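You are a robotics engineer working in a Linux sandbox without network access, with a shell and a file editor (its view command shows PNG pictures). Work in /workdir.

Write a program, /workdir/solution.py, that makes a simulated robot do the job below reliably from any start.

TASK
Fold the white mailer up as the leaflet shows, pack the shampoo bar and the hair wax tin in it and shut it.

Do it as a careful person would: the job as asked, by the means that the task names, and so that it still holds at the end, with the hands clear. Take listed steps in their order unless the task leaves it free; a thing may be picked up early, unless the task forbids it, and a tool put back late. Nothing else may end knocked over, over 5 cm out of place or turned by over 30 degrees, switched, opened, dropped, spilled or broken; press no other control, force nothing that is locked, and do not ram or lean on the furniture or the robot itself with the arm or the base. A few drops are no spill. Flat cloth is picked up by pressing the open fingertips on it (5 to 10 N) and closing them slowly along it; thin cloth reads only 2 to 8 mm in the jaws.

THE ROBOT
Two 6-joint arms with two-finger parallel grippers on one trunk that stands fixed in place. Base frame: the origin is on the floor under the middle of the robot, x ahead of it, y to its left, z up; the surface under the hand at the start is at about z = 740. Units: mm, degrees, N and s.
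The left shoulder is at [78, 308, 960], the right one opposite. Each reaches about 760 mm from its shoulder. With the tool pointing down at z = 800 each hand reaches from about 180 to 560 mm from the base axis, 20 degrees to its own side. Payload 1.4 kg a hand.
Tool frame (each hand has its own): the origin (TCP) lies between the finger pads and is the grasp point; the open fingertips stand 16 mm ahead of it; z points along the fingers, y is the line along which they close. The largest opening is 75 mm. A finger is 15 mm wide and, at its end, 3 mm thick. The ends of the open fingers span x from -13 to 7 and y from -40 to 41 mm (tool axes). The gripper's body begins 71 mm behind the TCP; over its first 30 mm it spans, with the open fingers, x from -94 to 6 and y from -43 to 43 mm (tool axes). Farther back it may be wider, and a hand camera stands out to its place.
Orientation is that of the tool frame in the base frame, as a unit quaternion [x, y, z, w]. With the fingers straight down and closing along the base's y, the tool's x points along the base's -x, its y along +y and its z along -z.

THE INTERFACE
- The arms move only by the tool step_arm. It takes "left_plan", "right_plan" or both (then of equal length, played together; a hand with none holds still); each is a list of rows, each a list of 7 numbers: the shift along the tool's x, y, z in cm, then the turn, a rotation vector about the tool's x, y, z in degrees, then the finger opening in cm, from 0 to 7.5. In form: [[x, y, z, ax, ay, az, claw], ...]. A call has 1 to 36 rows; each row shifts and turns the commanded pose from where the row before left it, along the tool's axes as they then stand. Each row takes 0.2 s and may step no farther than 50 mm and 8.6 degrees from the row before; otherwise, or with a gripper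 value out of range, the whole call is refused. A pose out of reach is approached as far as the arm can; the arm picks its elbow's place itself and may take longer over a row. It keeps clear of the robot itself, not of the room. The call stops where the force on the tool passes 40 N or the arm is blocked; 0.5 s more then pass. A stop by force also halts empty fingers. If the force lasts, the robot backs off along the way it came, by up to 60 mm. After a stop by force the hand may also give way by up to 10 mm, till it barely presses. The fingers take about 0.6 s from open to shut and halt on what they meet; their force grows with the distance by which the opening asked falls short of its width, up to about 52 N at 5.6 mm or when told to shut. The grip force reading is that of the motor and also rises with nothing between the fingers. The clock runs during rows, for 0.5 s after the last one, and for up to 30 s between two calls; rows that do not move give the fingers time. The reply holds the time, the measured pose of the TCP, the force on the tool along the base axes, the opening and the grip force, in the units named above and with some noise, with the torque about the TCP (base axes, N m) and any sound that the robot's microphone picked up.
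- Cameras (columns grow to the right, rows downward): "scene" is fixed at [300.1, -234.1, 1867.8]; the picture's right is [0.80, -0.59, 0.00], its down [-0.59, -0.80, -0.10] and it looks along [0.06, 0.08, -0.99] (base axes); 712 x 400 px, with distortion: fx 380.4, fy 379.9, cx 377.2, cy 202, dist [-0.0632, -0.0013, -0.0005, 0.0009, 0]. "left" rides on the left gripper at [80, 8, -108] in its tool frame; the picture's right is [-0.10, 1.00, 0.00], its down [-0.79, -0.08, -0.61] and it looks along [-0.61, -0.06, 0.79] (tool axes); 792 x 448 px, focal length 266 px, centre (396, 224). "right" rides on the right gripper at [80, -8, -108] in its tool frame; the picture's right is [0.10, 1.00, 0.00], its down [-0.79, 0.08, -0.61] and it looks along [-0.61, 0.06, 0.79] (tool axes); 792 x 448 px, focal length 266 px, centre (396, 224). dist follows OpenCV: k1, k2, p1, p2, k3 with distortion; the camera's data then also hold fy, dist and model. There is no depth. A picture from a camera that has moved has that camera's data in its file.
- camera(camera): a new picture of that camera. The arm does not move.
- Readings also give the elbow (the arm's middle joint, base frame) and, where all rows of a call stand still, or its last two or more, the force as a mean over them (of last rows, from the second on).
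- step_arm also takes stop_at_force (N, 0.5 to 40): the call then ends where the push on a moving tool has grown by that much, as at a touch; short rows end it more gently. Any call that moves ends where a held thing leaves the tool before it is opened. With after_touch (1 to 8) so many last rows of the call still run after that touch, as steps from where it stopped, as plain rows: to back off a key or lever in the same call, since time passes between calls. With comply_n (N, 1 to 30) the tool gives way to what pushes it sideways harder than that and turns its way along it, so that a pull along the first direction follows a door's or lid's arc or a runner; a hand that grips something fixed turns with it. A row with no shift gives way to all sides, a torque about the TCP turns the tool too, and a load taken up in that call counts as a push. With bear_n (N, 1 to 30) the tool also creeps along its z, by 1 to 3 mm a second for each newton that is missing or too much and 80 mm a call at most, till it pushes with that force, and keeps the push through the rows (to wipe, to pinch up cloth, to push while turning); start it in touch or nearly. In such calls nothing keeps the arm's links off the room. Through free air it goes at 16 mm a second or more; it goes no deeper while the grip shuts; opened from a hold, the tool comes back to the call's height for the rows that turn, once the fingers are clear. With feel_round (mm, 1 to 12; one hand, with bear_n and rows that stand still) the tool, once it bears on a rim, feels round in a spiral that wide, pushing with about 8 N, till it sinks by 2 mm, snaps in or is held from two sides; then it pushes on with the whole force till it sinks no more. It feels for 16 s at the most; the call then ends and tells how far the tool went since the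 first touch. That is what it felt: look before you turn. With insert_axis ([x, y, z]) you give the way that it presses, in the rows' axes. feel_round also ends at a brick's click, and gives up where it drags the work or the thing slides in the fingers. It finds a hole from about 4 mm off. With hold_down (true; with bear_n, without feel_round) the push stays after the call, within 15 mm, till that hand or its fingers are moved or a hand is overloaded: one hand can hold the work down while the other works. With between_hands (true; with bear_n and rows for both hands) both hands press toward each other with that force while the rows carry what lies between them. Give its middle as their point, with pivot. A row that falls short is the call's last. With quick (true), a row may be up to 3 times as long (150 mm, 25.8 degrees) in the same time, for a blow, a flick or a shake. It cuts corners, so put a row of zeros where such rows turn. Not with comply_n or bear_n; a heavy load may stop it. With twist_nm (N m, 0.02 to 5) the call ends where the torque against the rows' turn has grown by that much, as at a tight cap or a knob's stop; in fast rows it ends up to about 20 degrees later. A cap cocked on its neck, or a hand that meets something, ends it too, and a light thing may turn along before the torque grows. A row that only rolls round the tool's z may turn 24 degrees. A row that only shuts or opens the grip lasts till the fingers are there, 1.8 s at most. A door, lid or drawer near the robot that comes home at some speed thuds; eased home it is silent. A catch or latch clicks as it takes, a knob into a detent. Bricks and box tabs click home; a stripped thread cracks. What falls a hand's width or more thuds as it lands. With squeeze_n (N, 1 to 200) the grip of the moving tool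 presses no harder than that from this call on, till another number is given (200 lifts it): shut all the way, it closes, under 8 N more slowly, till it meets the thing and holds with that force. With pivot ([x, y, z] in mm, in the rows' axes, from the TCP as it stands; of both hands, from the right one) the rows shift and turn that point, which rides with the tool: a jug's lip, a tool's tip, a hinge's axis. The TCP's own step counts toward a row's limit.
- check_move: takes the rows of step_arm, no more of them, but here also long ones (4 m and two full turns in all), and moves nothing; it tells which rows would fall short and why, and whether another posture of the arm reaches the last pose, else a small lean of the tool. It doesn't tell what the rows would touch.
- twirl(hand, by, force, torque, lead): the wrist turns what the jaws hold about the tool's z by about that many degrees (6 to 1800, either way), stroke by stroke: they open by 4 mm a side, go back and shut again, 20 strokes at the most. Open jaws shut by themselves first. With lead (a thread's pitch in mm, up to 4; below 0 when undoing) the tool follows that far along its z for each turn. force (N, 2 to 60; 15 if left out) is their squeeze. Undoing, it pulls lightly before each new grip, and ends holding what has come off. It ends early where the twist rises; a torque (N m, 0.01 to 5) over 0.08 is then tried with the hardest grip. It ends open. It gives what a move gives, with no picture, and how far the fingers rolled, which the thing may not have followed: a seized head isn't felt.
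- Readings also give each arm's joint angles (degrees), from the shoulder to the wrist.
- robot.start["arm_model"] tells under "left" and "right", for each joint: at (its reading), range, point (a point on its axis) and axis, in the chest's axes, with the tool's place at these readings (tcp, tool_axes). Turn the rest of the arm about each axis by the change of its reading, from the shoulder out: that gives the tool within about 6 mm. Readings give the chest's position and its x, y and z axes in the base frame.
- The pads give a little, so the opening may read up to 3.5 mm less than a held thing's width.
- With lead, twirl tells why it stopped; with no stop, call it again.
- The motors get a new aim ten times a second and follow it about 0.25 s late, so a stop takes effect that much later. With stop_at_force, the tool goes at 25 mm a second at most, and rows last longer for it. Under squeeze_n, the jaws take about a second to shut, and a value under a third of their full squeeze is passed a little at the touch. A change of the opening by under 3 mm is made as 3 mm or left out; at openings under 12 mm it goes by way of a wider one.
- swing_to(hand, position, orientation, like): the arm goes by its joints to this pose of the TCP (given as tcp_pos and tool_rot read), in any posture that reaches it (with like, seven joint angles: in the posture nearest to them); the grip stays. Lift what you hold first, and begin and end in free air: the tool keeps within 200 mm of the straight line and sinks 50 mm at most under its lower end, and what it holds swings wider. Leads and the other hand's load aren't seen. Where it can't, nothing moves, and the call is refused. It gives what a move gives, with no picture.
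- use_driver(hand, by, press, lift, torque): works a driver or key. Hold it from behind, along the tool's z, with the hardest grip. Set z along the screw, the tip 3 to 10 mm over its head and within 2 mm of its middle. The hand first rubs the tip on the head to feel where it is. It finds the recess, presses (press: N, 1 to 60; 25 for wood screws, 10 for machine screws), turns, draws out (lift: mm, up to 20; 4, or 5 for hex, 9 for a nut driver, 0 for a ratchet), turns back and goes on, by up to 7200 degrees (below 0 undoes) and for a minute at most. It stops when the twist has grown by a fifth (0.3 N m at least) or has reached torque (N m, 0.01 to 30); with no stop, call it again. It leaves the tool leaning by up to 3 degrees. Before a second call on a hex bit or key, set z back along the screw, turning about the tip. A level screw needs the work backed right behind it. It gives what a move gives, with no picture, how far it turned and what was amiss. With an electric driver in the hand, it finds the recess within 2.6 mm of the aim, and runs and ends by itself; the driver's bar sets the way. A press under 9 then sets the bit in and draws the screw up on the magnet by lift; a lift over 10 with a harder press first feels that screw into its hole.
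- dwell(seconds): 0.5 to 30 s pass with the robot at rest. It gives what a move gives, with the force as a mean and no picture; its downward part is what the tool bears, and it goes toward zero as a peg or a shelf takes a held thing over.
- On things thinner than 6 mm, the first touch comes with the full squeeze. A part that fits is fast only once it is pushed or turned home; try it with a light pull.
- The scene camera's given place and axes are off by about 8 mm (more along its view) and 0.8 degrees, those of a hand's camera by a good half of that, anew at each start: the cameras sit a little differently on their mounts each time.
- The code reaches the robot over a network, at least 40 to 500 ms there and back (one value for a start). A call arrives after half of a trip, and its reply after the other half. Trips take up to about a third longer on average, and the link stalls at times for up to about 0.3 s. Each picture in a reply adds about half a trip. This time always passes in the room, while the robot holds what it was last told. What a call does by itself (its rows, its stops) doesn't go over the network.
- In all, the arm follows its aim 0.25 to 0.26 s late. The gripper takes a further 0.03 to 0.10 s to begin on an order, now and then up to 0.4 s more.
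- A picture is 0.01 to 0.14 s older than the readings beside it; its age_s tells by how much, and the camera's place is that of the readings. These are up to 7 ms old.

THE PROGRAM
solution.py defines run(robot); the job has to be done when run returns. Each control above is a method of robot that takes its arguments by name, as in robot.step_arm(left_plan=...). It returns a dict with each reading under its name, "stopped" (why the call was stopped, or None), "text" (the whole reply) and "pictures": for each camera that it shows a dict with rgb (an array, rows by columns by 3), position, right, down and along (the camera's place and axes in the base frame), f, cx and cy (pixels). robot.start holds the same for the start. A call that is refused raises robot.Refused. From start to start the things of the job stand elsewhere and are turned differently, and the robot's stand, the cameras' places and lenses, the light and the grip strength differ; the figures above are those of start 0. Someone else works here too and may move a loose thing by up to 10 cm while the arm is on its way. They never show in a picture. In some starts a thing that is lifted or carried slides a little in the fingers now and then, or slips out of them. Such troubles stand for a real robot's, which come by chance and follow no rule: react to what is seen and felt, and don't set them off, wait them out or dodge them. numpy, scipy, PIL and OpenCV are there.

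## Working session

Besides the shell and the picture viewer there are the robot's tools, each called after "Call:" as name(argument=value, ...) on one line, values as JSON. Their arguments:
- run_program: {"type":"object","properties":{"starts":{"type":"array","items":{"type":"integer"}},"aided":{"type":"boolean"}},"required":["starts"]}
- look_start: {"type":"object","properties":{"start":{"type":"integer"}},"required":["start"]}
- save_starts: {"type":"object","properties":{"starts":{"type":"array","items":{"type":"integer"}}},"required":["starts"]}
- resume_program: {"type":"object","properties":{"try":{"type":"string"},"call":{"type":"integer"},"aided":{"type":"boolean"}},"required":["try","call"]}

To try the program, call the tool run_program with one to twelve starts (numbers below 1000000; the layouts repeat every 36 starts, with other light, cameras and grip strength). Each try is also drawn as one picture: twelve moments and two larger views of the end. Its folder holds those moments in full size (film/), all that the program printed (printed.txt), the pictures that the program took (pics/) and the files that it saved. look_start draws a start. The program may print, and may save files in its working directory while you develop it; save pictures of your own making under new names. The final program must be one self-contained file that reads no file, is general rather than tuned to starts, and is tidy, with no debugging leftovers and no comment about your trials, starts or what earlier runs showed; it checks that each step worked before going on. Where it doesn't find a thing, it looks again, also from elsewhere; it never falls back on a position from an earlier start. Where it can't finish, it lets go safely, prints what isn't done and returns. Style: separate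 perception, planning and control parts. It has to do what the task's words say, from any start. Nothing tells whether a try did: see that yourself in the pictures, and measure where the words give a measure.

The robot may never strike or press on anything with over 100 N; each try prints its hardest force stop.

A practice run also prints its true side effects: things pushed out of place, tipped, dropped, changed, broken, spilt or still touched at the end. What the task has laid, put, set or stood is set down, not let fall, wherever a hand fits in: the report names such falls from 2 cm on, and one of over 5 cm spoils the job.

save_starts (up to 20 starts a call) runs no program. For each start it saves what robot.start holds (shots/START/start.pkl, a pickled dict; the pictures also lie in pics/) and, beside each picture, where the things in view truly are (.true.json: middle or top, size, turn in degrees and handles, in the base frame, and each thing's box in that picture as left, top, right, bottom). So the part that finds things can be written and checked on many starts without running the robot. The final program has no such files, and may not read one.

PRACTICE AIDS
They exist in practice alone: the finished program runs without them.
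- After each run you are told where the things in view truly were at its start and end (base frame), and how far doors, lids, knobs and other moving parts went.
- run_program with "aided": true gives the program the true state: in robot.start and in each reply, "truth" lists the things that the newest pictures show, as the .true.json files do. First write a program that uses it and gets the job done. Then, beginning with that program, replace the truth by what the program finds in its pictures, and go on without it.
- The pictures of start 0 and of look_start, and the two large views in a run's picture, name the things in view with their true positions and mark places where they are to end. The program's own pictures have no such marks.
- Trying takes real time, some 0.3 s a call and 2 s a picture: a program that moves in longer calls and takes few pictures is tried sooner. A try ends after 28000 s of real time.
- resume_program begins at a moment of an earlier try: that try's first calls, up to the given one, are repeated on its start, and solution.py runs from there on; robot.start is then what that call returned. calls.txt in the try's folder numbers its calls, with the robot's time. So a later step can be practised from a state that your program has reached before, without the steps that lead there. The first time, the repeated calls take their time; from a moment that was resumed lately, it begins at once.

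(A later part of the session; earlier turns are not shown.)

```bash
cd /workdir && cat dev/e_job.py dev/z_dev.py dev/y_dev.py
```

```text
# ---------------------------------------------------------------- the job

class Job(Bench):
    UPRIGHT = 86.0

    def prise(self, hand, panel, edge, offset, bends, R, top, push):
        """Lifts a flat edge by friction against one finger, so far that the crease keeps a little of the bend."""
        out = np.array([*PANELS[panel][2], 0.0])
        end = list(bends)[-1]
        point = out * edge + np.abs(np.cross(out, UP)) * offset - UP * CARD / 2
        hinge = Stroke(panel, 1, offset, None, {}).hinge
        tip = finger_tip(R, 70, out)
        at = tip_at(R, on_panel(end, point, {}), 70, tip)
        self.place(hand, at.shifted(12 * out + 50 * UP), at.shifted(7 * out + 10 * UP))
        self.glance(hand)
        path = [at.shifted(6 * out + UP), at.shifted(6 * out).pushing(-3 * UP, tip),
                at.pushing(-2 * out - 3 * UP, tip), at.pushing(-push * out - 2 * UP, tip)]
        self.move(hand, *path, step=3)
        path = []
        for angle in np.linspace(0, top, 9)[1:]:
            strain = min(angle / 18, 1)
            state = {panel: angle, **{name: strain * most for name, most in bends.items()}}
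            place = on_panel(end, point, state)
            chord = unit(place - hinge)
            aim = tip_at(rotv(0.7 * logr(panel_poses(state)[end][:3, :3])) @ R, place, 70, tip)
            path.append(aim.pushing(-push * chord + 2.0 * strain * unit(UP - chord * chord[2]), tip))
        self.move(hand, *path, step=6); show(self.rig, hand, tip, 'prised')
        self.move(hand, *path[-2::-1], at.shifted(4 * UP), at.shifted(20 * out + 15 * UP), step=10)

    def get_under(self, hand, stroke, edge, deeper=0):
        """Slides the shut fingers under a raised edge."""
        out = np.array([*PANELS[stroke.panel][2], 0.0])
        under = tip_at(stroke.axes(0), [*stroke.point[:2], 1.5])
        before = edge - stroke.point @ out
        self.place(hand, under.shifted((before + 30) * out + 30 * UP), under.shifted((before + 12) * out + 6 * UP))
        self.move(hand, under.shifted((before + 8) * out), under.shifted(-deeper * out), step=4)

    def set_upright(self, hand, stroke, angle, moment):
        """Bends a wall past upright, a little more each time, till it springs back to upright."""
        peak = 112.0
        for _ in range(5):
            reached, moment = self.bend(hand, stroke, angle, peak, moment); show(self.rig, hand, TIP, 'peak %.0f reached %.0f M %.0f' % (peak, reached, moment))
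            angle = max(0.45 * reached + 8, 68)
            self.move(hand, *stroke.aims(peak, angle, moment, 0), step=10)
            rest = self.see_angle(stroke.panel, 0.6 * reached)
            if rest > self.UPRIGHT - 2.5:
                return True
            peak = min(reached + (self.UPRIGHT - rest) / (rest / reached + 0.1), 152)
        return False

    def raise_back(self):
        near = self.axis(-X)
        pusher, holder = ('right', 'left') if self.axis(-Y) @ Y > 0 else ('left', 'right')
        R = hand_axes(Y, 52, near)
        self.hold(holder, R, (0, -25), tip_at(R, [0, -70, 70]), force=22)
        self.prise(pusher, 'back', 265.7, 0, {'lid': 12, 'tuck': 4}, hand_axes(-Y, 7, near), 30, 4.5)
        self.see_angle('back', 3)
        self.checkpoint()
        axes = lambda angle: hand_axes(-Y, np.interp(angle, [30, 75, 110], [46, 55, 48]), near)
        far = Stroke('back', 206, 0, axes, {})
        self.get_under(pusher, far, 265.7)
        self.move(pusher, *far.aims(2, 20, 0, 300), *far.aims(20, 108, 300, 300), step=12); show(self.rig, pusher, TIP, 'far')
        self.move(pusher, *far.aims(108, 74, 300, 0), step=15)
        stroke = Stroke('back', 50, 0, axes, {})
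        self.belief.expect(3, back=74)
        self.move(pusher, stroke.aim(74), step=12); show(self.rig, pusher, TIP, 'slid')
        self.checkpoint()
        self.set_upright(pusher, stroke, 74, 130)
        self.move(pusher, self.aim(pusher).shifted(60 * Y))
        self.let_go(holder, tip_at(R, [0, -70, 70]))

    def raise_front(self):
        near = self.axis(-X)
        holder, pusher = ('right', 'left') if self.axis(-Y) @ Y > 0 else ('left', 'right')
        angles = self.belief.angles()
        up, normal = panel_axes('tuck', angles)
        R = frame(-up * np.cos(0.4) - near * np.sin(0.4), near)
        grip = tip_at(R, on_panel('tuck', [0, 243, 0], angles), 30)
        self.place(holder, grip.backed(60).shifted(60 * Y), grip.backed(45), grip, within=2)
        self.move(holder, grip.opened(0), squeeze_n=15, rest=4); show(self.rig, holder, TIP, 'pinch')
        tipped = [grip.opened(0).within(about(-X, a, [0, 53, 0])) for a in (10, 20, 30)]
        self.move(holder, *tipped, step=10); show(self.rig, holder, TIP, 'tipped')
        stroke = Stroke('front', 44, 20 * near[0], lambda angle: hand_axes(Y, np.interp(angle, [90, 130], [48, 57]), near), {})
        self.glance(pusher)
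        self.get_under(pusher, stroke, 112); show(self.rig, pusher, TIP, 'under')
        self.move(holder, *tipped[1::-1], grip.opened(0), step=10)
        self.move(holder, grip, rest=2)
        self.glance(pusher)
        R, x = turn(X, 8) @ hand_axes(-near, 25, near), 20 * near[0]
        over = [tip_at(hand_axes(-near, 40, near), [x, y, 235]) for y in (70, 0)] + [tip_at(R, [x, 8, 70])]
        self.hold(holder, R, (x, 22), grip.backed(35), *over, force=24)
        self.glance(holder, pusher, loose=(4, 2))
        self.checkpoint()
        self.move(pusher, *stroke.aims(20, 70, 280, 250), step=8); show(self.rig, pusher, TIP, 'mid')
        self.set_upright(pusher, stroke, 70, 150)
        self.move(pusher, self.aim(pusher).shifted(-50 * Y + 30 * UP))
        self.let_go(holder, over[-1])

    def turn_to(self, hand, goal):
        """Takes the front wall between the fingers and slides the mailer to a pose."""
        now, angles = self.frame(), self.belief.angles()
        s = -SIDE[hand]
        grip = tip_at(turn(X, 90 - angles['front']) @ hand_axes(-s * X, 25, s * X), on_panel('front', [s * 20, -90, 0], angles), 30)
        self.place(hand, grip.backed(45), grip, step=30, within=2)
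        self.move(hand, grip.opened(0), squeeze_n=25, rest=4)
        held = inv(self.rig.tool(hand)) @ now
        self.rig.move(hand, *[grip.opened(0).within(blend(now, goal, u)) for u in np.linspace(0, 1, 9)[1:]], step=12, swing=5)
        T = self.rig.tool(hand) @ held
        self.belief.place_box(T[0, 3], T[1, 3], np.degrees(np.arctan2(T[1, 0], T[0, 0])), 3, 2)
        self.move(hand, self.aim(hand).opened(30), rest=2)
        self.move(hand, self.aim(hand).backed(60), free=True)

    def beside(self, out):
        """Tool axes of a hand that works in the box from its own side, clear of the lid."""
        return turn(Y, 17 * out[0]) @ hand_axes(Y, 28, -Y)

    def fold_ear(self, hand, ear, out, peak=158):
        angles = self.belief.angles()
        end = np.sign(PANELS[ear][3][0][1])
        first, last = np.array([(53, -8, 90), (58, -45, 82)] if end > 0 else [(45, -5, 20), (45, 20, 20)])
        axes = lambda angle: from_side(out, *(first + (last - first) * np.interp(angle, [20, 140], [0, 1])))
        stroke = Stroke(ear, 28, end * (51.5 + (9 if end > 0 else 16)), axes, angles)
        first = stroke.aim(angles[ear]).shifted(end * 12 * Y)
        self.place(hand, first.shifted(40 * out + 75 * UP), first.shifted(20 * out + 5 * UP), first, step=30, within=2)
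        self.move(hand, *stroke.aims(angles[ear], 20, 0, 40), step=8); show(self.rig, hand, TIP, 'ear20')
        self.move(hand, *stroke.aims(20, 70, 40, 55), step=8); show(self.rig, hand, TIP, 'ear70')
        reached, moment = self.bend(hand, stroke, 70, peak, 55, 55); show(self.rig, hand, TIP, 'reached %.0f M %.0f' % (reached, moment))
        self.move(hand, *stroke.aims(peak, 100, moment, 0), step=10)
        away = self.aim(hand).backed(0)
        self.belief.expect(5, **{ear: 90})
        self.move(hand, away.shifted(25 * out), away.shifted(60 * out + 10 * UP), free=True)
        self.see_angle(ear, 90)

    def nudge_back(self, hand, out):
        """Pushes the back wall upright by the lid's wing."""
        angles = self.belief.angles()
        R = from_side(out, 53, 0, 90)
        at = lambda back: tip_at(R, on_panel('wingR' if out[0] > 0 else 'wingL', 105 * out + 165 * Y - 5 * UP, {**angles, 'back': back}))
        first = at(angles['back'] - 8)
        self.move(hand, first.shifted(60 * out), first, at(94), at(80), step=10); show(self.rig, hand, TIP, 'nudged')
        self.move(hand, at(76), at(76).shifted(60 * out), free=True)
        self.see_angle('back', 84)

    def roll_side(self, hand, holder, tag, out):
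        outer, top, inner = (name + tag for name in ('outer', 'top', 'inner'))
        axes = lambda angle: turn(Y, out[0] * np.interp(angle, [20, 90], [55, 20])) @ hand_axes(Y, np.interp(angle, [20, 90], [0, 28]), -Y)
        far = Stroke(outer, 110, -22, axes, {})
        upright = self.aim(holder)
        eased = upright.backed(0).within(about(X, 4, np.array([0, -51.5, CARD / 2])))
        pressed = eased.pushing(-18 * UP)
        self.move(holder, eased, *[eased.within(about(-X, a, [0, 53, 0])) for a in (10, 21)], step=8); show(self.rig, holder, TIP, 'tipped')
        self.glance(hand)
        self.get_under(hand, far, 209.8); show(self.rig, hand, TIP, 'under')
        self.move(holder, eased.within(about(-X, 9, [0, 53, 0])), eased, pressed, step=8); show(self.rig, holder, TIP, 'down')
        self.glance(hand)
        for a, b in ((5, 15), (15, 25), (25, 40), (40, 60), (60, 80), (80, 95)):
            self.move(hand, *far.aims(a, b, 150 * (a > 5), 150), step=12); show(self.rig, hand, TIP, 'o%d' % b)
        self.move(holder, upright); show(self.rig, holder, TIP, 'upright')
        self.checkpoint()
        self.roll_over(hand, tag, out)

    def roll_over(self, hand, tag, out):
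        outer, top, inner = (name + tag for name in ('outer', 'top', 'inner'))

        def rolled(angle, moment):
            state = {outer: 90, top: min(0.75 * angle, 85), inner: angle - min(0.75 * angle, 85)}
            point = on_panel(inner, out * (151.1 + 42) - 2 * UP, state)
            R = turn(Y, out[0] * np.interp(angle, [20, 90], [20, 0])) @ hand_axes(Y, 28, -Y)
            opening = (np.interp(angle, [115, 150], [100, 87]) - point @ out) * np.interp(angle, [45, 75], [0, 1])
            tip = finger_tip(R, opening, -out)
            aim = tip_at(R, point, opening, tip)
            along, normal = panel_axes(inner, state)
            aim = aim.pushing((normal + along * np.interp(angle, [45, 90], [0, 0.5])) * moment / 45, tip)
            aim.state = state
            return aim

        for a in (45, 60, 75, 90, 105, 120, 135, 150, 165):
            self.move(hand, *[rolled(b, 160 * np.interp(b, [115, 150], [1, 0])) for b in (a - 7, a)], step=6)
            show(self.rig, hand, finger_tip(self.aim(hand).pose[:3, :3], self.aim(hand).opening, -out), 'roll %d' % a)
        shut = tip_at(hand_axes(Y, 28, -Y), 80 * out + 18 * UP)
        self.move(hand, shut, squeeze_n=20, rest=6); show(self.rig, hand, TIP, 'shut')
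        self.move(hand, shut.opened(40), rest=2)
        self.move(hand, shut.opened(40).backed(75), free=True)
        self.see_angle(inner, 90)

    def take_front(self, hand):
        """Takes the front wall between the fingers, near the hand's own end of it, and stands it upright."""
        s, angles = -SIDE[hand], self.belief.angles()
        upright = tip_at(hand_axes(-s * X, 28, s * X), [s * 48, -51.5, 33], 30)
        grip = upright.within(about(X, 90 - angles['front'], np.array([0, -51.5, CARD / 2])))
        self.place(hand, grip.backed(40).shifted(30 * UP), grip.backed(40), grip, step=30, within=2)
        self.move(hand, grip.opened(0), squeeze_n=30, rest=4)
        self.move(hand, upright.opened(0))
        self.belief.expect(2, front=90)
        return upright.opened(0)

    def release(self, hand):
        eased = self.aim(hand).backed(0)
        self.move(hand, eased, eased.opened(30), rest=2)
        self.move(hand, eased.opened(30).backed(45), eased.opened(30).backed(45).shifted(40 * UP), free=True)

    def fold_side(self, hand):
        holder = HANDS[HANDS.index(hand) - 1]
        tag, out = ('R', X) if hand == 'right' else ('L', -X)
        grip = self.take_front(holder); show(self.rig, holder, TIP, 'pinched')
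        self.move(holder, grip.pushing(-18 * UP)); show(self.rig, holder, TIP, 'pressed')
        self.glance(holder)
        self.checkpoint()
        for ear in ('backear', 'frontear'):
            self.fold_ear(hand, ear + tag, out)
        self.nudge_back(hand, out)
        self.checkpoint()
        self.roll_side(hand, holder, tag, out)
        self.release(holder)

def _see_angle(self, panel, expected):
    rig = self.rig
    rig.belief.expect(8, **{panel: expected})
    for cam in ('left', 'right', 'scene')[:CAMS[0]]:
        v = rig.look(cam); stash(rig, v)
    sync(rig); true_place(rig); a = truth_of(rig.robot)[1].get(panel, expected)
    log('  see', rig.robot.n, panel, '%.1f' % a, tr(rig))
    return a
CAMS = [3]
Job.see_angle = _see_angle
Job.checkpoint = lambda self: keep(self.rig)
def true_place(rig, s=1.0):
    m = truth_of(rig.robot)[0]
    if m: rig.belief.place_box(m[0], m[1], m[3], s, s / 2)
def _glance(self, *cams, loose=(1, 0.5), **k):
    for c in cams:
        v = self.rig.look(c); stash(self.rig, v)
        true_place(self.rig); sync(self.rig)
        cv2.imwrite('o_%03d.jpg' % self.rig.robot.n, draw(self.belief, v))
    log('  glance', self.rig.robot.n, tr(self.rig))
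Job.glance = _glance

# ================================================================ DEV HARNESS
import pickle, os, time, glob
LOGF = open('log.txt', 'w') if '/runs/' in os.getcwd() else None
def log(*a):
    print(*a, file=LOGF, flush=True)
def say(*a):
    log(*a); print(*a)
np.set_printoptions(suppress=True, precision=1, linewidth=200)
DATA = []
class Spy:
    def __init__(s, robot, n=0):
        s._r = robot; s.n = n; s.start = robot.start; s.Refused = robot.Refused; s.truth = robot.start.get('truth', []); s.t = 0; s.last = robot.start
        s.txt = open('texts.txt', 'w')
    def __getattr__(s, name):
        f = getattr(s._r, name)
        def g(**kw):
            r = f(**kw); s.n += 1
            print(s.n, name, {k: (len(v) if k.endswith('plan') else v) for k, v in kw.items()}, '\n', r['text'], file=s.txt, flush=True)
            if r.get('truth'): s.truth = r['truth']
            if 't' in r: s.t = r['t']; s.last = r
            s.reply = r
            return r
        return g
SHORT = {'front wall':'front','back wall':'back','lid':'lid','tuck flap':'tuck'}
for w, c in (('right','R'),('left','L')):
    SHORT.update({w+' outer wall':'outer'+c, w+' wall top':'top'+c, w+' inner wall':'inner'+c, w+' back ear':'backear'+c, w+' front ear':'frontear'+c, w+' lid wing':'wing'+c})
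def truth_of(spy):
    ang = {}; box = None
    for t in spy.truth:
        n = t['name'].replace('white mailer', '').strip()
        if n == '': box = (*t['centre'], t['yaw'], t['tilt'])
        elif n in SHORT: ang[SHORT[n]] = t['now']
    return box, ang
def tr(rig):
    box, ang = truth_of(rig.robot)
    return 'T%s ' % (list(box) if box else '') + ' '.join('%s=%.0f' % kv for kv in ang.items() if abs(kv[1]) > 0.6)
def be(rig):
    B = rig.belief; b = B.x[B.BOX]
    return 'B[%.1f %.1f %.1f yaw %.1f tilt %.1f] ' % (*b[:3], wrap(np.degrees(b[5])), np.degrees(np.hypot(b[3], b[4]))) + ' '.join('%s=%.0f' % kv for kv in B.angles().items() if abs(kv[1]) > 0.6)
def keep(rig, obj=None):
    spy = rig.robot; rig.robot = None
    pickle.dump((rig, obj), open('ck_%d.pkl' % spy.n, 'wb')); rig.robot = spy
    log('checkpoint', spy.n)
def restore(robot, run, call):
    rig, obj = pickle.load(open(glob.glob('/workdir/runs/%s*/ck_%d.pkl' % (run, call))[0], 'rb'))
    rig.robot = Spy(robot, call)
    return rig, obj
def stash(rig, view):
    """Keeps what is needed to fit this picture again offline."""
    v = dict(view.__dict__); v.pop('blue'); v['rgb'] = np.clip(v['rgb'], 0, 255).astype('uint8')
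    pickle.dump((v, rig.belief, truth_of(rig.robot)), open('v_%03d.pkl' % rig.robot.n, 'wb'))
def snap(rig, cam, fit=False, **kw):
    v = rig.look(cam); stash(rig, v); sh = None
    if fit:
        sh = rig.belief.see_mailer(v, **kw); log('  fit', rig.robot.n, cam, 'share %.2f' % sh['all'], be(rig))
    cv2.imwrite('o_%03d.jpg' % rig.robot.n, draw(rig.belief, v))
    return v
def Mf(rig):
    """mailer frame with z=0 on the table"""
    b = rig.belief.x[rig.belief.BOX]
    return hom(rotv([0, 0, b[5]]), [b[0], b[1], TABLE])
def at_tip(R, p, tip):
    return hom(R, np.asarray(p, float) - R @ np.asarray(tip, float))
def show(rig, h, tip=TIP, tag=''):
    M = inv(Mf(rig)); r = rig.readings[h]
    DATA.append(dict(h=h, tag=tag, qa=rig.arms[h].q.copy(), way=rig.arms[h].way.copy(), cmd=rig.arms[h].command.copy(), q=r.q, pose=r.pose, F=r.force, T=rig.robot.last[h + '_wrist_torque'], tip=tip))
    pickle.dump((DATA, rig.chains), open('d.pkl', 'wb'))
    log('%d t=%.0f %s %s tip' % (rig.robot.n, rig.robot.t, tag, h[0]), apply(M @ rig.tool(h), tip), 'aim', apply(M @ rig.aim(h).pose, tip), 'F', M[:3, :3] @ r.force, 'w%.1f' % r.opening, tr(rig))
def calibrate(rig):
    m = truth_of(rig.robot)[0]
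    B = rig.belief; B.place_box(m[0], m[1], m[3], 1, 0.5)
    C = apply(Mf(rig), [0, 30, 0])
    rig.play({h: [Aim(hom(frame([0, 0, -1], [-1, 0, 0]), [300, s * 330, 950]), 75)] for h, s in zip(HANDS, (1, -1))}, step=40, swing=7, free=True)
    for h, s in zip(HANDS, (1, -1)):
        for i, (dx, dy, z, zx, zy, a) in enumerate([(-60, 60, 900, 0, 0, 0), (-30, 60, 850, 0.2, -0.5, 50), (-60, 130, 800, 0.2, -0.6, 90), (-90, 0, 810, 0.6, 0, -10), (-60, 30, 810, 0.1, -0.1, 40)]):
            R = frame([zx, zy * s, -1], [-np.cos(np.radians(a)), s * np.sin(np.radians(a)), 0])
            rig.move(h, Aim(hom(R, [C[0] + dx, C[1] + s * dy, z]), 75), step=40, swing=7, free=True)
            v = rig.look(h); stash(rig, v)
            ft = B.see_fingertips(v) if i < 3 else None
            sh = B.see_mailer(v, reaches=(30, 25, 20, 15, 10, 6, 4, 3, 3) if i < 3 else (15, 10, 6, 4, 3, 3))
            log('cal', h, i, ft, 'share %.2f' % sh['all'], be(rig))
            cv2.imwrite('o_%03d.jpg' % rig.robot.n, draw(B, v))
        rig.move(h, Aim(hom(frame([0, 0, -1], [-1, 0, 0]), [300, s * 330, 900]), 75), step=40, swing=7, free=True)
    snap(rig, 'scene', True, reaches=(12, 10, 6, 4, 3, 2))
    for h in HANDS: log(h, np.degrees(B.x[B.PART[h]][:6]), B.x[B.PART[h]][16:19], B.x[B.PART[h]][22:])

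from scipy.spatial import ConvexHull, cKDTree
def hull_points(H, step=2.5):
    c = ConvexHull(H); P = []
    for t in H[c.simplices]:
        n = int(max(np.linalg.norm(t - np.roll(t, 1, 0), axis=1)) / step) + 1
        i, j = np.mgrid[:n + 1, :n + 1]; k = i + j <= n
        P.append(t[0] + np.outer(i[k] / n, t[1] - t[0]) + np.outer(j[k] / n, t[2] - t[0]))
    P = np.vstack(P); return P[np.unique(np.round(P / (step * 0.7)), axis=0, return_index=True)[1]], c.equations
_HC = {}
def hand_model(h, w):
    k = (h, round(w))
    if k not in _HC:
        parts = [hull_points(H) for H in hand_hulls(h, w)]
        P = np.vstack([p for p, _ in parts]); _HC[k] = (P, np.concatenate([[i] * len(p) for i, (p, _) in enumerate(parts)]), cKDTree(P), [e for _, e in parts])
    return _HC[k]
PARTS = ['f%d' % i for i in range(5)] * 2 + ['body', 'wrist', 'stalk', 'cam']
def hand_dist(h, T, w, X):
    P, part, tree, EQ = hand_model(h, w)
    Y = apply(inv(T), X); d, j = tree.query(Y)
    near = np.nonzero(d < 25)[0]
    if len(near):
        ins = np.min([(Y[near] @ E[:, :3].T + E[:, 3]).max(1) for E in EQ], 0)
        d[near] = np.where(ins < 0, ins, d[near])
    i = d.argmin()
    return d[i], PARTS[part[j[i]]], i
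def hands_gap(TL, wl, TR, wr):
    P, part = hand_model('right', wr)[:2]
    d, a, i = hand_dist('left', TL, wl, apply(TR, P[::5]))
    return '%.0f %s-%s' % (d, a, PARTS[part[::5][i]])
_G = {n: (lambda g: g[inside(PANELS[n][3], g)])(np.mgrid[-214:215:2.5, -113:267:2.5].reshape(2, -1).T) for n in NAMES}
_G = {n: np.vstack([np.c_[g, np.zeros(len(g))], EDGE_AT[EDGE_PANEL == i]]) for i, (n, g) in enumerate(_G.items())}
def box_gaps(h, T, w, angles, limit=12):
    """T in the mailer frame with z=0 on the table"""
    out = []; PP = panel_poses(angles)
    for n in NAMES:
        d, a, i = hand_dist(h, T, w, apply(PP[n], _G[n]) + [0, 0, 1.5])
        if d - 1.5 < limit: out.append('%s:%s %.0f' % (n, a, d - 1.5))
    P, part = hand_model(h, w)[:2]; z = apply(T, P)[:, 2]; k = part >= 10
    if z[k].min() < 25: out.append('table:%s %.0f' % (PARTS[part[k][z[k].argmin()]], z[k].min()))
    return ' | '.join(out)
def margins(rig, h, aims):
    q = rig.arms[h].q; last = rig.aim(h); worst = (999, 0, 0)
    for k, a in enumerate(aims):
        for u in (0.25, 0.5, 0.75, 1):
            b = last.toward(a, u)
            pose, q, short = rig.belief.reading_for(h, b.pose, q)
            c = rig.chains[h]; qc = q + c.jacobian(q).T @ b.load / Arm.STIFFNESS
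            m = np.degrees(np.minimum(qc - c.limits[:, 0], c.limits[:, 1] - qc))
            worst = min(worst, (m.min() - short, int(m.argmin()) + 1, k))
        last = a
    return worst
_play = Rig.play
def checked_play(rig, paths, *a, **k):
    for h, aims in paths.items():
        w = margins(rig, h, aims)
        if w[0] < 5: log('  !! margin %s %.0f joint %d aim %d' % (h, *w))
    ok = _play(rig, paths, *a, **k)
    if not ok: log('  !! STOP', rig.robot.n, rig.robot.last['stopped'], [l for l in rig.robot.last['text'].split('\n') if 'short' in l])
    return ok
Rig.play = checked_play
def gaps(rig, angles=None, tag='', limit=8):
    M = inv(Mf(rig)); A = dict(rig.belief.angles()); A.update(truth_of(rig.robot)[1]); A.update(angles or {})
    T = {h: M @ rig.tool(h) for h in HANDS}; w = {h: rig.readings[h].opening for h in HANDS}
    log('   gaps', tag, 'hands', hands_gap(T['left'], w['left'], T['right'], w['right']), *['%s[%s]' % (h[0], box_gaps(h, T[h], w[h], A, limit)) for h in HANDS])
def sync(rig, sigma=1.0):
    rig.belief.expect(sigma, **truth_of(rig.robot)[1])
```

```bash
cd /workdir && cat dev/b_percept.py dev/dbg.py
```

```text
# ---------------------------------------------------------------- perception

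class View:
    """One picture, with its lens and the arms' readings at that time."""

    def __init__(self, name, picture, readings):
        self.name, self.readings = name, readings
        self.nominal = hom(frame(picture['along'], picture['right']), picture['position'])
        self.f = np.array([picture['f'], picture.get('fy', picture['f'])], float)
        self.c = np.array([picture['cx'], picture['cy']], float) - 0.5
        self.dist = picture.get('dist')
        self.rgb = cv2.GaussianBlur(np.asarray(picture['rgb'], np.float32), (0, 0), 0.7)
        self.blue = np.ascontiguousarray(self.rgb[..., 2])

    def pixels(self, Y):
        """Pixels of points that are given in the camera's frame."""
        xy = Y[..., :2] / np.maximum(Y[..., 2:], 1.0)
        if self.dist is not None:
            k1, k2, p1, p2, k3 = self.dist
            x, y = xy[..., 0], xy[..., 1]
            r2 = np.minimum(x * x + y * y, 2.5)
            s = 1 + r2 * (k1 + r2 * (k2 + r2 * k3))
            xy = np.stack([x * s + 2 * p1 * x * y + p2 * (r2 + 2 * x * x),
                           y * s + p1 * (r2 + 2 * y * y) + 2 * p2 * x * y], -1)
        return xy * self.f + self.c

    def within(self, uv, margin=3):
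        h, w = self.blue.shape
        u, v = uv[..., 0], uv[..., 1]
        return (u > margin) & (u < w - 1 - margin) & (v > margin) & (v < h - 1 - margin)

    @staticmethod
    def sample(image, uv):
        grid = np.clip(uv, -1e4, 1e4).astype(np.float32).reshape(-1, uv.shape[-2], 2)
        values = cv2.remap(image, grid[..., 0], grid[..., 1], cv2.INTER_LINEAR, borderMode=cv2.BORDER_REPLICATE)
        return values.reshape(uv.shape[:-1] + image.shape[2:])


def find_fingertip(view, uv, up):
    """Pixel of the end of a dark finger that points along 'up' and is expected at uv, or None."""
    side = np.array([-up[1], up[0]])
    a, b = np.arange(-40, 28, 0.25), np.arange(-30, 30.1, 0.25)
    grey = view.sample(view.rgb.max(2), uv + a[:, None, None] * up + b[None, :, None] * side)
    dark = np.percentile(grey[a < -26], 8)
    if np.percentile(grey[a > 14], 10) < 1.6 * dark + 10:
        return None
    labels = cv2.connectedComponents((grey < (dark + np.percentile(grey[a > 0], 35)) / 2).astype(np.uint8))[1]
    root = labels[np.searchsorted(a, -30)]
    if not root.any():
        return None
    finger = labels == np.bincount(root[root > 0]).argmax()
    width = finger.sum(1) * 0.25
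    end = np.nonzero(width > 1.5)[0].max()
    if a[end] > 24 or end < 40 or width[end - 16] > 14:
        return None
    last = finger[end - 10:end - 2]
    return uv + a[end] * up + (last * b).sum() / last.sum() * side


def edge_samples(step=5.0):
    """Points along the panels' borders: place, outward direction, panel, and the panel across a crease or -1."""
    rows = []
    for name, (parent, _, _, outline) in PANELS.items():
        corners = np.array(outline, float)
        joined = [m for m in NAMES if m == parent or PANELS[m][0] == name]
        for a, b in zip(corners, np.roll(corners, -1, 0)):
            d = unit(b - a)
            out = np.array([d[1], -d[0]])
            n = max(1, round(np.linalg.norm(b - a) / step))
            for u in (np.arange(n) + 0.5) / n:
                p = a + u * (b - a)
                across = [NAMES.index(m) for m in joined if inside(PANELS[m][3], p + 0.5 * out)]
                rows.append([*p, 0, *out, 0, NAMES.index(name), across[0] if across else -1])
    rows = np.array(rows)
    return rows[:, :3], rows[:, 3:6], rows[:, 6].astype(int), rows[:, 7].astype(int)


EDGE_AT, EDGE_OUT, EDGE_PANEL, EDGE_ACROSS = edge_samples()
MOVES_WITH = np.array([[m in carried_by(f) for f in FOLDS] for m in NAMES])


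def first_panel(poses, eye, points, skip):
    """For rays from the eye through the points: where each first meets a panel (1 at the point), else inf."""
    nearest = np.full(len(points), np.inf)
    for i, name in enumerate(NAMES):
        back = inv(poses[i])
        e, d = apply(back, eye), (points - eye) @ back[:3, :3].T
        t = (np.copysign(CARD / 2, e[2]) - e[2]) / np.where(np.abs(d[:, 2]) < 1e-9, 1e-9, d[:, 2])
        hit = (t > 0) & (skip != i) & inside(PANELS[name][3], e[:2] + t[:, None] * d[:, :2])
        nearest = np.where(hit, np.minimum(nearest, t), nearest)
    return nearest


class Outline:
    """The mailer's edges as a camera should see them."""

    def __init__(self, view, camera, box, angles, hidden):
        local = panel_poses(angles)
        self.poses = poses = np.array([box @ local[n] for n in NAMES])
        eye = camera[:3, 3]
        R, t = poses[EDGE_PANEL, :3, :3], poses[EDGE_PANEL, :3, 3]
        height = ((eye - poses[:, :3, 3]) * poses[:, :3, 2]).sum(1)
        face = np.sign(height)
        normal = R[:, :, 2] * face[EDGE_PANEL, None]
        X = np.einsum('nij,nj->ni', R, EDGE_AT) + t + normal * CARD / 2
        out = np.einsum('nij,nj->ni', R, EDGE_OUT)
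        ray = X - eye
        distance = np.linalg.norm(ray, axis=1)
        ray /= distance[:, None]
        to_camera = inv(camera)
        Y = apply(to_camera, X)
        uv = view.pixels(Y)
        tangent = view.pixels(apply(to_camera, X + 0.5 * np.cross(normal, out))) - uv
        n = tangent[:, ::-1] * [1, -1] / (np.linalg.norm(tangent, axis=1, keepdims=True) + 1e-9)
        spread = ((view.pixels(apply(to_camera, X + 0.5 * out)) - uv) * n).sum(1) * 2
        n *= np.sign(spread)[:, None]
        cut = EDGE_ACROSS < 0
        keep = (Y[:, 2] > 25) & view.within(uv) & (np.abs(spread) > 0.12) & ((normal * ray).sum(1) < -0.15)
        keep &= cut | (face[EDGE_ACROSS] != face[EDGE_PANEL])
        keep &= view.sample(hidden, uv) > distance
        k = np.nonzero(keep)[0]
        own = EDGE_PANEL[k]
        lean = (3.0 / np.abs(spread[k]))[:, None] * out[k]
        free = first_panel(poses, eye, X[k] - np.minimum(1, 3 / np.linalg.norm(lean, axis=1))[:, None] * lean, own)
        beyond = first_panel(poses, eye, X[k] + 1.5 * lean, own)
        seen = free > 1 - 2.0 / distance[k]
        core = cut[k] & (-(out[k] * ray[k]).sum(1) * CARD * view.f[0] / distance[k] > 1.2)
        clear = np.isinf(beyond)
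        level = np.abs(beyond - 1) * distance[k] < 2.0
        use = seen & (clear | ((beyond > 1) & ~level))
        k = k[use]
        self.index, self.panel = k, EDGE_PANEL[k]
        self.X, self.Y, self.uv, self.n = X[k], Y[k], uv[k], n[k]
        self.falls = (clear | core)[use]

    def evidence(self, view, reach):
        """Offsets across the edges (px) and how much each looks like the border of white card."""
        s = np.arange(-reach - 3, reach + 3.1, 0.5)
        line = view.sample(view.blue, self.uv[:, None] + s[None, :, None] * self.n[:, None])
        drop = (line[:, 4:-8] - line[:, 8:-4]) / (line[:, 4:-8] + 10)
        white = np.percentile(view.blue, 97)
        card = np.clip((np.minimum(line[:, 1:-11], line[:, 3:-9]) / white - 0.3) / 0.2, 0, 1)
        return s[6:-6], card * np.where(self.falls[:, None], drop, np.abs(drop))

    def match(self, view, reach):
        """For each edge point: the offset of the edge in the picture (px), and whether there is one."""
        s, strength = self.evidence(view, reach)
        peak = np.zeros(strength.shape, bool)
        peak[:, 1:-1] = (strength[:, 1:-1] >= strength[:, :-2]) & (strength[:, 1:-1] > strength[:, 2:])
        peak &= strength > np.where(self.falls, 0.06, 0.035)[:, None]
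        score = peak * np.minimum(strength, 0.2) * np.exp(-0.5 * (s / (0.7 * reach)) ** 2)
        i, k = np.arange(len(score)), np.clip(score.argmax(1), 1, len(s) - 2)
        a, b, c = strength[i, k - 1], strength[i, k], strength[i, k + 1]
        return s[k] + 0.5 * np.clip(0.5 * (a - c) / np.minimum(a - 2 * b + c, -1e-6), -1, 1), score[i, k] > 0


class Belief:
    """Joint estimate of the arms' and cameras' errors, the mailer's pose and its crease angles."""
    ARM = np.r_[np.radians([0.5, 0.5, 0.7, 2.5, 2.0, 3.0] + [0.4] * 6 + [0.7] * 4), 8, 8, 3,
                np.radians([0.45] * 3), 3, 3, 6]
    SCENE = np.r_[np.radians([0.8] * 3), 8, 8, 16]
    JITTER = np.r_[np.radians([0.15] * 3), 0.6, 0.6, 0.6]
    PART = {'left': slice(0, 25), 'right': slice(25, 50), 'scene': slice(50, 56)}
    BOX, ANGLES = slice(56, 62), slice(62, 62 + len(FOLDS))
    TIP_CORNER = np.array([6.0, 0.8, 15.0])

    def __init__(self, chains):
        self.chains = chains
        box = np.r_[500, 500, 0.5, 0.001, 0.001, 3]
        self.P = np.diag(np.r_[self.ARM, self.ARM, self.SCENE, box, [0.1] * len(FOLDS)] ** 2)
        self.x = np.zeros(len(self.P))
        self.x[self.BOX][2] = TABLE + CARD / 2

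    def tool(self, hand, pose, q, x=None):
        """Where a hand truly is when it reads this pose and these joint angles."""
        e, chain = (self.x if x is None else x)[self.PART[hand]], self.chains[hand]
        T, points, axes = chain.links(q)
        dq = e[:6] + e[6:12] * (q - np.radians([0, 45, 90, 45, 90, 0]))
        dq[1:5] += e[12:16] * np.cross(axes, T[:3, 3] - points)[1:5, 2] / 300
        return hom(t=e[16:19]) @ chain.forward(q + dq) @ inv(T) @ pose

    def reading_for(self, hand, goal, q):
        """The pose that a hand has to read to be truly at the goal, its joint angles, and the shortfall."""
        pose = goal
        for _ in range(3):
            q, short = self.chains[hand].solve(pose, q)
            pose = inv(self.tool(hand, np.eye(4), q)) @ goal
        q, short = self.chains[hand].solve(pose, q)
        return pose, q, short

    def mount(self, name, x):
        e = x[self.PART[name]][-6:]
        return hom(rotv(e[:3]), e[3:])

    def camera(self, view, x=None):
        x = self.x if x is None else x
        if view.name == 'scene':
            return view.nominal @ self.mount('scene', x)
        reading = view.readings[view.name]
        return self.tool(view.name, reading.pose, reading.q, x) @ camera_mount(view.name) @ self.mount(view.name, x)

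    def box(self, x=None):
        b = (self.x if x is None else x)[self.BOX]
        return hom(rotv([b[3], b[4], 0]) @ rotv([0, 0, b[5]]), b[:3])

    def angles(self, x=None):
        return dict(zip(FOLDS, (self.x if x is None else x)[self.ANGLES]))

    def reset(self, i, value, sigma):
        self.P[i, :] = self.P[:, i] = 0
        self.x[i], self.P[i, i] = value, sigma ** 2

    def place_box(self, x, y, yaw, sigma, sigma_yaw):
        i = self.BOX.start
        self.reset(i, x, sigma)
        self.reset(i + 1, y, sigma)
        self.reset(i + 5, np.radians(yaw), np.radians(sigma_yaw))

    def loosen_box(self, sigma, sigma_yaw):
        i = self.BOX.start + np.array([0, 1, 5])
        self.P[i, i] += np.array([sigma, sigma, np.radians(sigma_yaw)]) ** 2

    def expect(self, sigma, **angles):
        for name, value in angles.items():
            self.reset(self.ANGLES.start + FOLDS.index(name), value, sigma)

    def correct(self, J, residual, sigma):
        gain = self.P @ J.T @ np.linalg.inv(J @ self.P @ J.T + sigma ** 2 * np.eye(len(J)))
        self.x = self.x + gain @ residual
        self.P = self.P - gain @ J @ self.P
        self.P = (self.P + self.P.T) / 2

    def derivative(self, function, part):
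        """Numeric derivative of a function of the state, for one part of the state."""
        at = function(self.x)
        J = np.zeros((len(at), len(self.x)))
        for i in range(part.start, part.stop):
            x = self.x.copy()
            x[i] += 1e-4
            J[:, i] = (function(x) - at) / 1e-4
        return at, J

    def see_fingertips(self, view):
        """Ties a hand's camera to its open fingertips; tells whether both were found."""
        hand = view.name
        tips = np.array([(self.TIP_CORNER + [0, view.readings[hand].opening / 2, 0]) * [1, s, 1] for s in (-1, 1)])

        def project(x, points=tips):
            return view.pixels(apply(inv(camera_mount(hand) @ self.mount(hand, x)), points)).ravel()

        ends, roots = project(self.x).reshape(2, 2), project(self.x, tips - [0, 0, 16]).reshape(2, 2)
        found = [find_fingertip(view, e, unit(e - r)) for e, r in zip(ends, roots)]
        if found[0] is None or found[1] is None:
            return False
        at, J = self.derivative(project, self.PART[hand])
        residual = np.concatenate(found) - at
        if residual @ np.linalg.solve(J @ self.P @ J.T + np.eye(4), residual) > 25:
            return False
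        self.correct(J, residual, 0.5)
        return True

    def robot_depth(self, view, camera):
        """For each pixel the distance of the nearest piece of a hand or forearm, with some room round it."""
        depth = np.full(view.blue.shape, 1e6, np.float32)
        pieces = []
        for hand, reading in view.readings.items():
            T = inv(camera) @ self.tool(hand, reading.pose, reading.q)
            hulls = hand_hulls(hand, reading.opening)
            pieces += [apply(T, h) for h in (hulls[:-2] if hand == view.name else hulls)]
            if hand != view.name:
                joints = apply(inv(camera), self.chains[hand].links(reading.q)[1])
                ball = 45 * np.array([[1, 0, 0], [0, 1, 0], [0.7, 0.7, 0], [0.7, -0.7, 0]])
                ball = np.vstack([ball, -ball])
                pieces += [np.vstack([a + ball, b + ball]) for a, b in zip(joints[1:], joints[2:])]
        for Y in sorted(pieces, key=lambda p: -np.linalg.norm(p, axis=1).min()):
            if (Y[:, 2] > 15).sum() > 2:
                hull = cv2.convexHull(np.clip(view.pixels(Y[Y[:, 2] > 15]), -5e3, 5e3).astype(np.int32))
                cv2.fillConvexPoly(depth, hull, float(np.linalg.norm(Y, axis=1).min()))
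        return cv2.erode(depth, np.ones((9, 9), np.uint8))

    def edge_jacobians(self, view, camera, edges, x):
        """How the edge points move across their edges with the camera's pose and with the mailer's state."""
        Y = edges.Y
        g = np.stack([((view.pixels(Y + 0.1 * d) - edges.uv) * edges.n).sum(1) * 10 for d in np.eye(3)], 1)
        by_camera = -np.hstack([np.cross(Y, g), g])
        g = g @ camera[:3, :3].T
        by_state = np.zeros((len(Y), len(x)))
        by_state[:, self.BOX] = np.hstack([g, np.cross(edges.X - x[self.BOX][:3], g)])
        for j, name in enumerate(FOLDS):
            _, point, out, _ = PANELS[name]
            T = edges.poses[j + 1]
            swing = np.cross(T[:3, :3] @ [out[1], -out[0], 0], edges.X - apply(T, [*point, 0]))
            by_state[:, self.ANGLES.start + j] = np.radians((swing * g).sum(1)) * MOVES_WITH[edges.panel, j]
        return by_camera, by_state

    def see_mailer(self, view, reaches=(10, 6, 4, 3, 3), least=0.55):
        """Fits the mailer's edges in a picture; returns the share of them that were found, by panel and in all."""
        n = len(self.x)
        base = self.camera(view)

        def shift(x):
            D = inv(base) @ self.camera(view, x)
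            return np.r_[logr(D[:3, :3]), D[:3, 3]]

        link = self.derivative(shift, self.PART[view.name])[1]
        prior = np.zeros((n + 6, n + 6))
        prior[:n, :n] = np.linalg.inv(self.P)
        prior[n:, n:] = np.diag(self.JITTER ** -2.0)
        start = np.r_[self.x, np.zeros(6)]
        z = start.copy()
        for reach in reaches:
            camera = self.camera(view, z[:n]) @ hom(rotv(z[n:n + 3]), z[n + 3:])
            edges = Outline(view, camera, self.box(z[:n]), self.angles(z[:n]), self.robot_depth(view, camera))
            if len(edges.index) < 12:
                return {'all': 0.0}
            offset, found = edges.match(view, reach)
            by_camera, by_state = self.edge_jacobians(view, camera, edges, z[:n])
            J = np.hstack([by_state + by_camera @ link, by_camera])
            step = np.zeros(n + 6)
            for i in range(6):
                scale = max(0.7, reach / (2.0 + i))
                w = found / (1 + ((offset - J @ step) / scale) ** 2) ** (1 if i < 2 else 2) / max(1, reach / 4) ** 2
                information = prior + (J * w[:, None]).T @ J
                step = np.linalg.solve(information, (J * w[:, None]).T @ offset - prior @ (z - start))
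            z += step
        good = found & (np.abs(offset - J @ step) < 1.5)
        shares = {NAMES[i]: good[edges.panel == i].mean() for i in set(edges.panel) if (edges.panel == i).sum() > 3}
        shares['all'] = good.mean() if good.sum() > 20 else 0.0
        if shares['all'] >= least:
            self.x, self.P = z[:n], np.linalg.inv(information)[:n, :n]
            self.P = (self.P + self.P.T) / 2
        return shares

def draw(B,view,s=1,hands=True,pts=False,flip=True):
    img=cv2.resize(np.clip(view.rgb[:,:,::-1],0,255).astype('uint8'),None,fx=s,fy=s,interpolation=cv2.INTER_CUBIC)
    Tc=B.camera(view)
    def line(a,b,col):
        if a[2]>20 and b[2]>20:
            u=np.clip((view.pixels(np.array([a,b]))+0.5)*s-0.5,-9000,9000)
            cv2.line(img,tuple((u[0]*16).astype(int).tolist()),tuple((u[1]*16).astype(int).tolist()),col,1,cv2.LINE_AA,4)
    if pts:
        e=Outline(view,Tc,B.box(),B.angles(),B.robot_depth(view,Tc))
        if len(e.uv):
          off,fd=e.match(view,3)
          for u,f,o,g in zip(e.uv,e.falls,off,fd):
            cv2.circle(img,tuple((((u+0.5)*s-0.5)*16).astype(int).tolist()),20,((0,200,0) if f else (255,120,0)) if g and abs(o)<1.5 else (0,0,255),-1,cv2.LINE_AA,4)
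    else:
      PP=panel_poses(B.angles())
      for n in NAMES:
        T=inv(Tc)@B.box()@PP[n]; P=np.array([[x,y,0] for x,y in PANELS[n][3]],float)
        P[:,2]=1.5*np.sign(inv(T)[2,3]); Y=apply(T,P)
        for a,b in zip(Y,np.roll(Y,-1,0)): line(a,b,(0,0,255))
    if hands:
      for h,r in view.readings.items():
        T=inv(Tc)@B.tool(h,r.pose,r.q)
        for H in hand_hulls(h,r.opening)[:None if h!=view.name else 11]:
            Y=apply(T,H)
            if (Y[:,2]>15).all():
                hull=cv2.convexHull((((view.pixels(Y)+0.5)*s-0.5)*16).astype(np.int32)); cv2.polylines(img,[hull],True,(0,255,255),1,cv2.LINE_AA,4)
    return img[::-1,::-1].copy() if flip and view.name!='scene' else img
def tile(ims,f='tmp/a.png',cols=2,w=1584):
    ims=[cv2.resize(i,(ims[0].shape[1],ims[0].shape[0])) for i in ims]
    while len(ims)%cols: ims.append(np.zeros_like(ims[0]))
    im=np.vstack([np.hstack(ims[i:i+cols]) for i in range(0,len(ims),cols)])
    s=min(1,w/im.shape[1]); cv2.imwrite(f,cv2.resize(im,None,fx=s,fy=s,interpolation=cv2.INTER_AREA))
```

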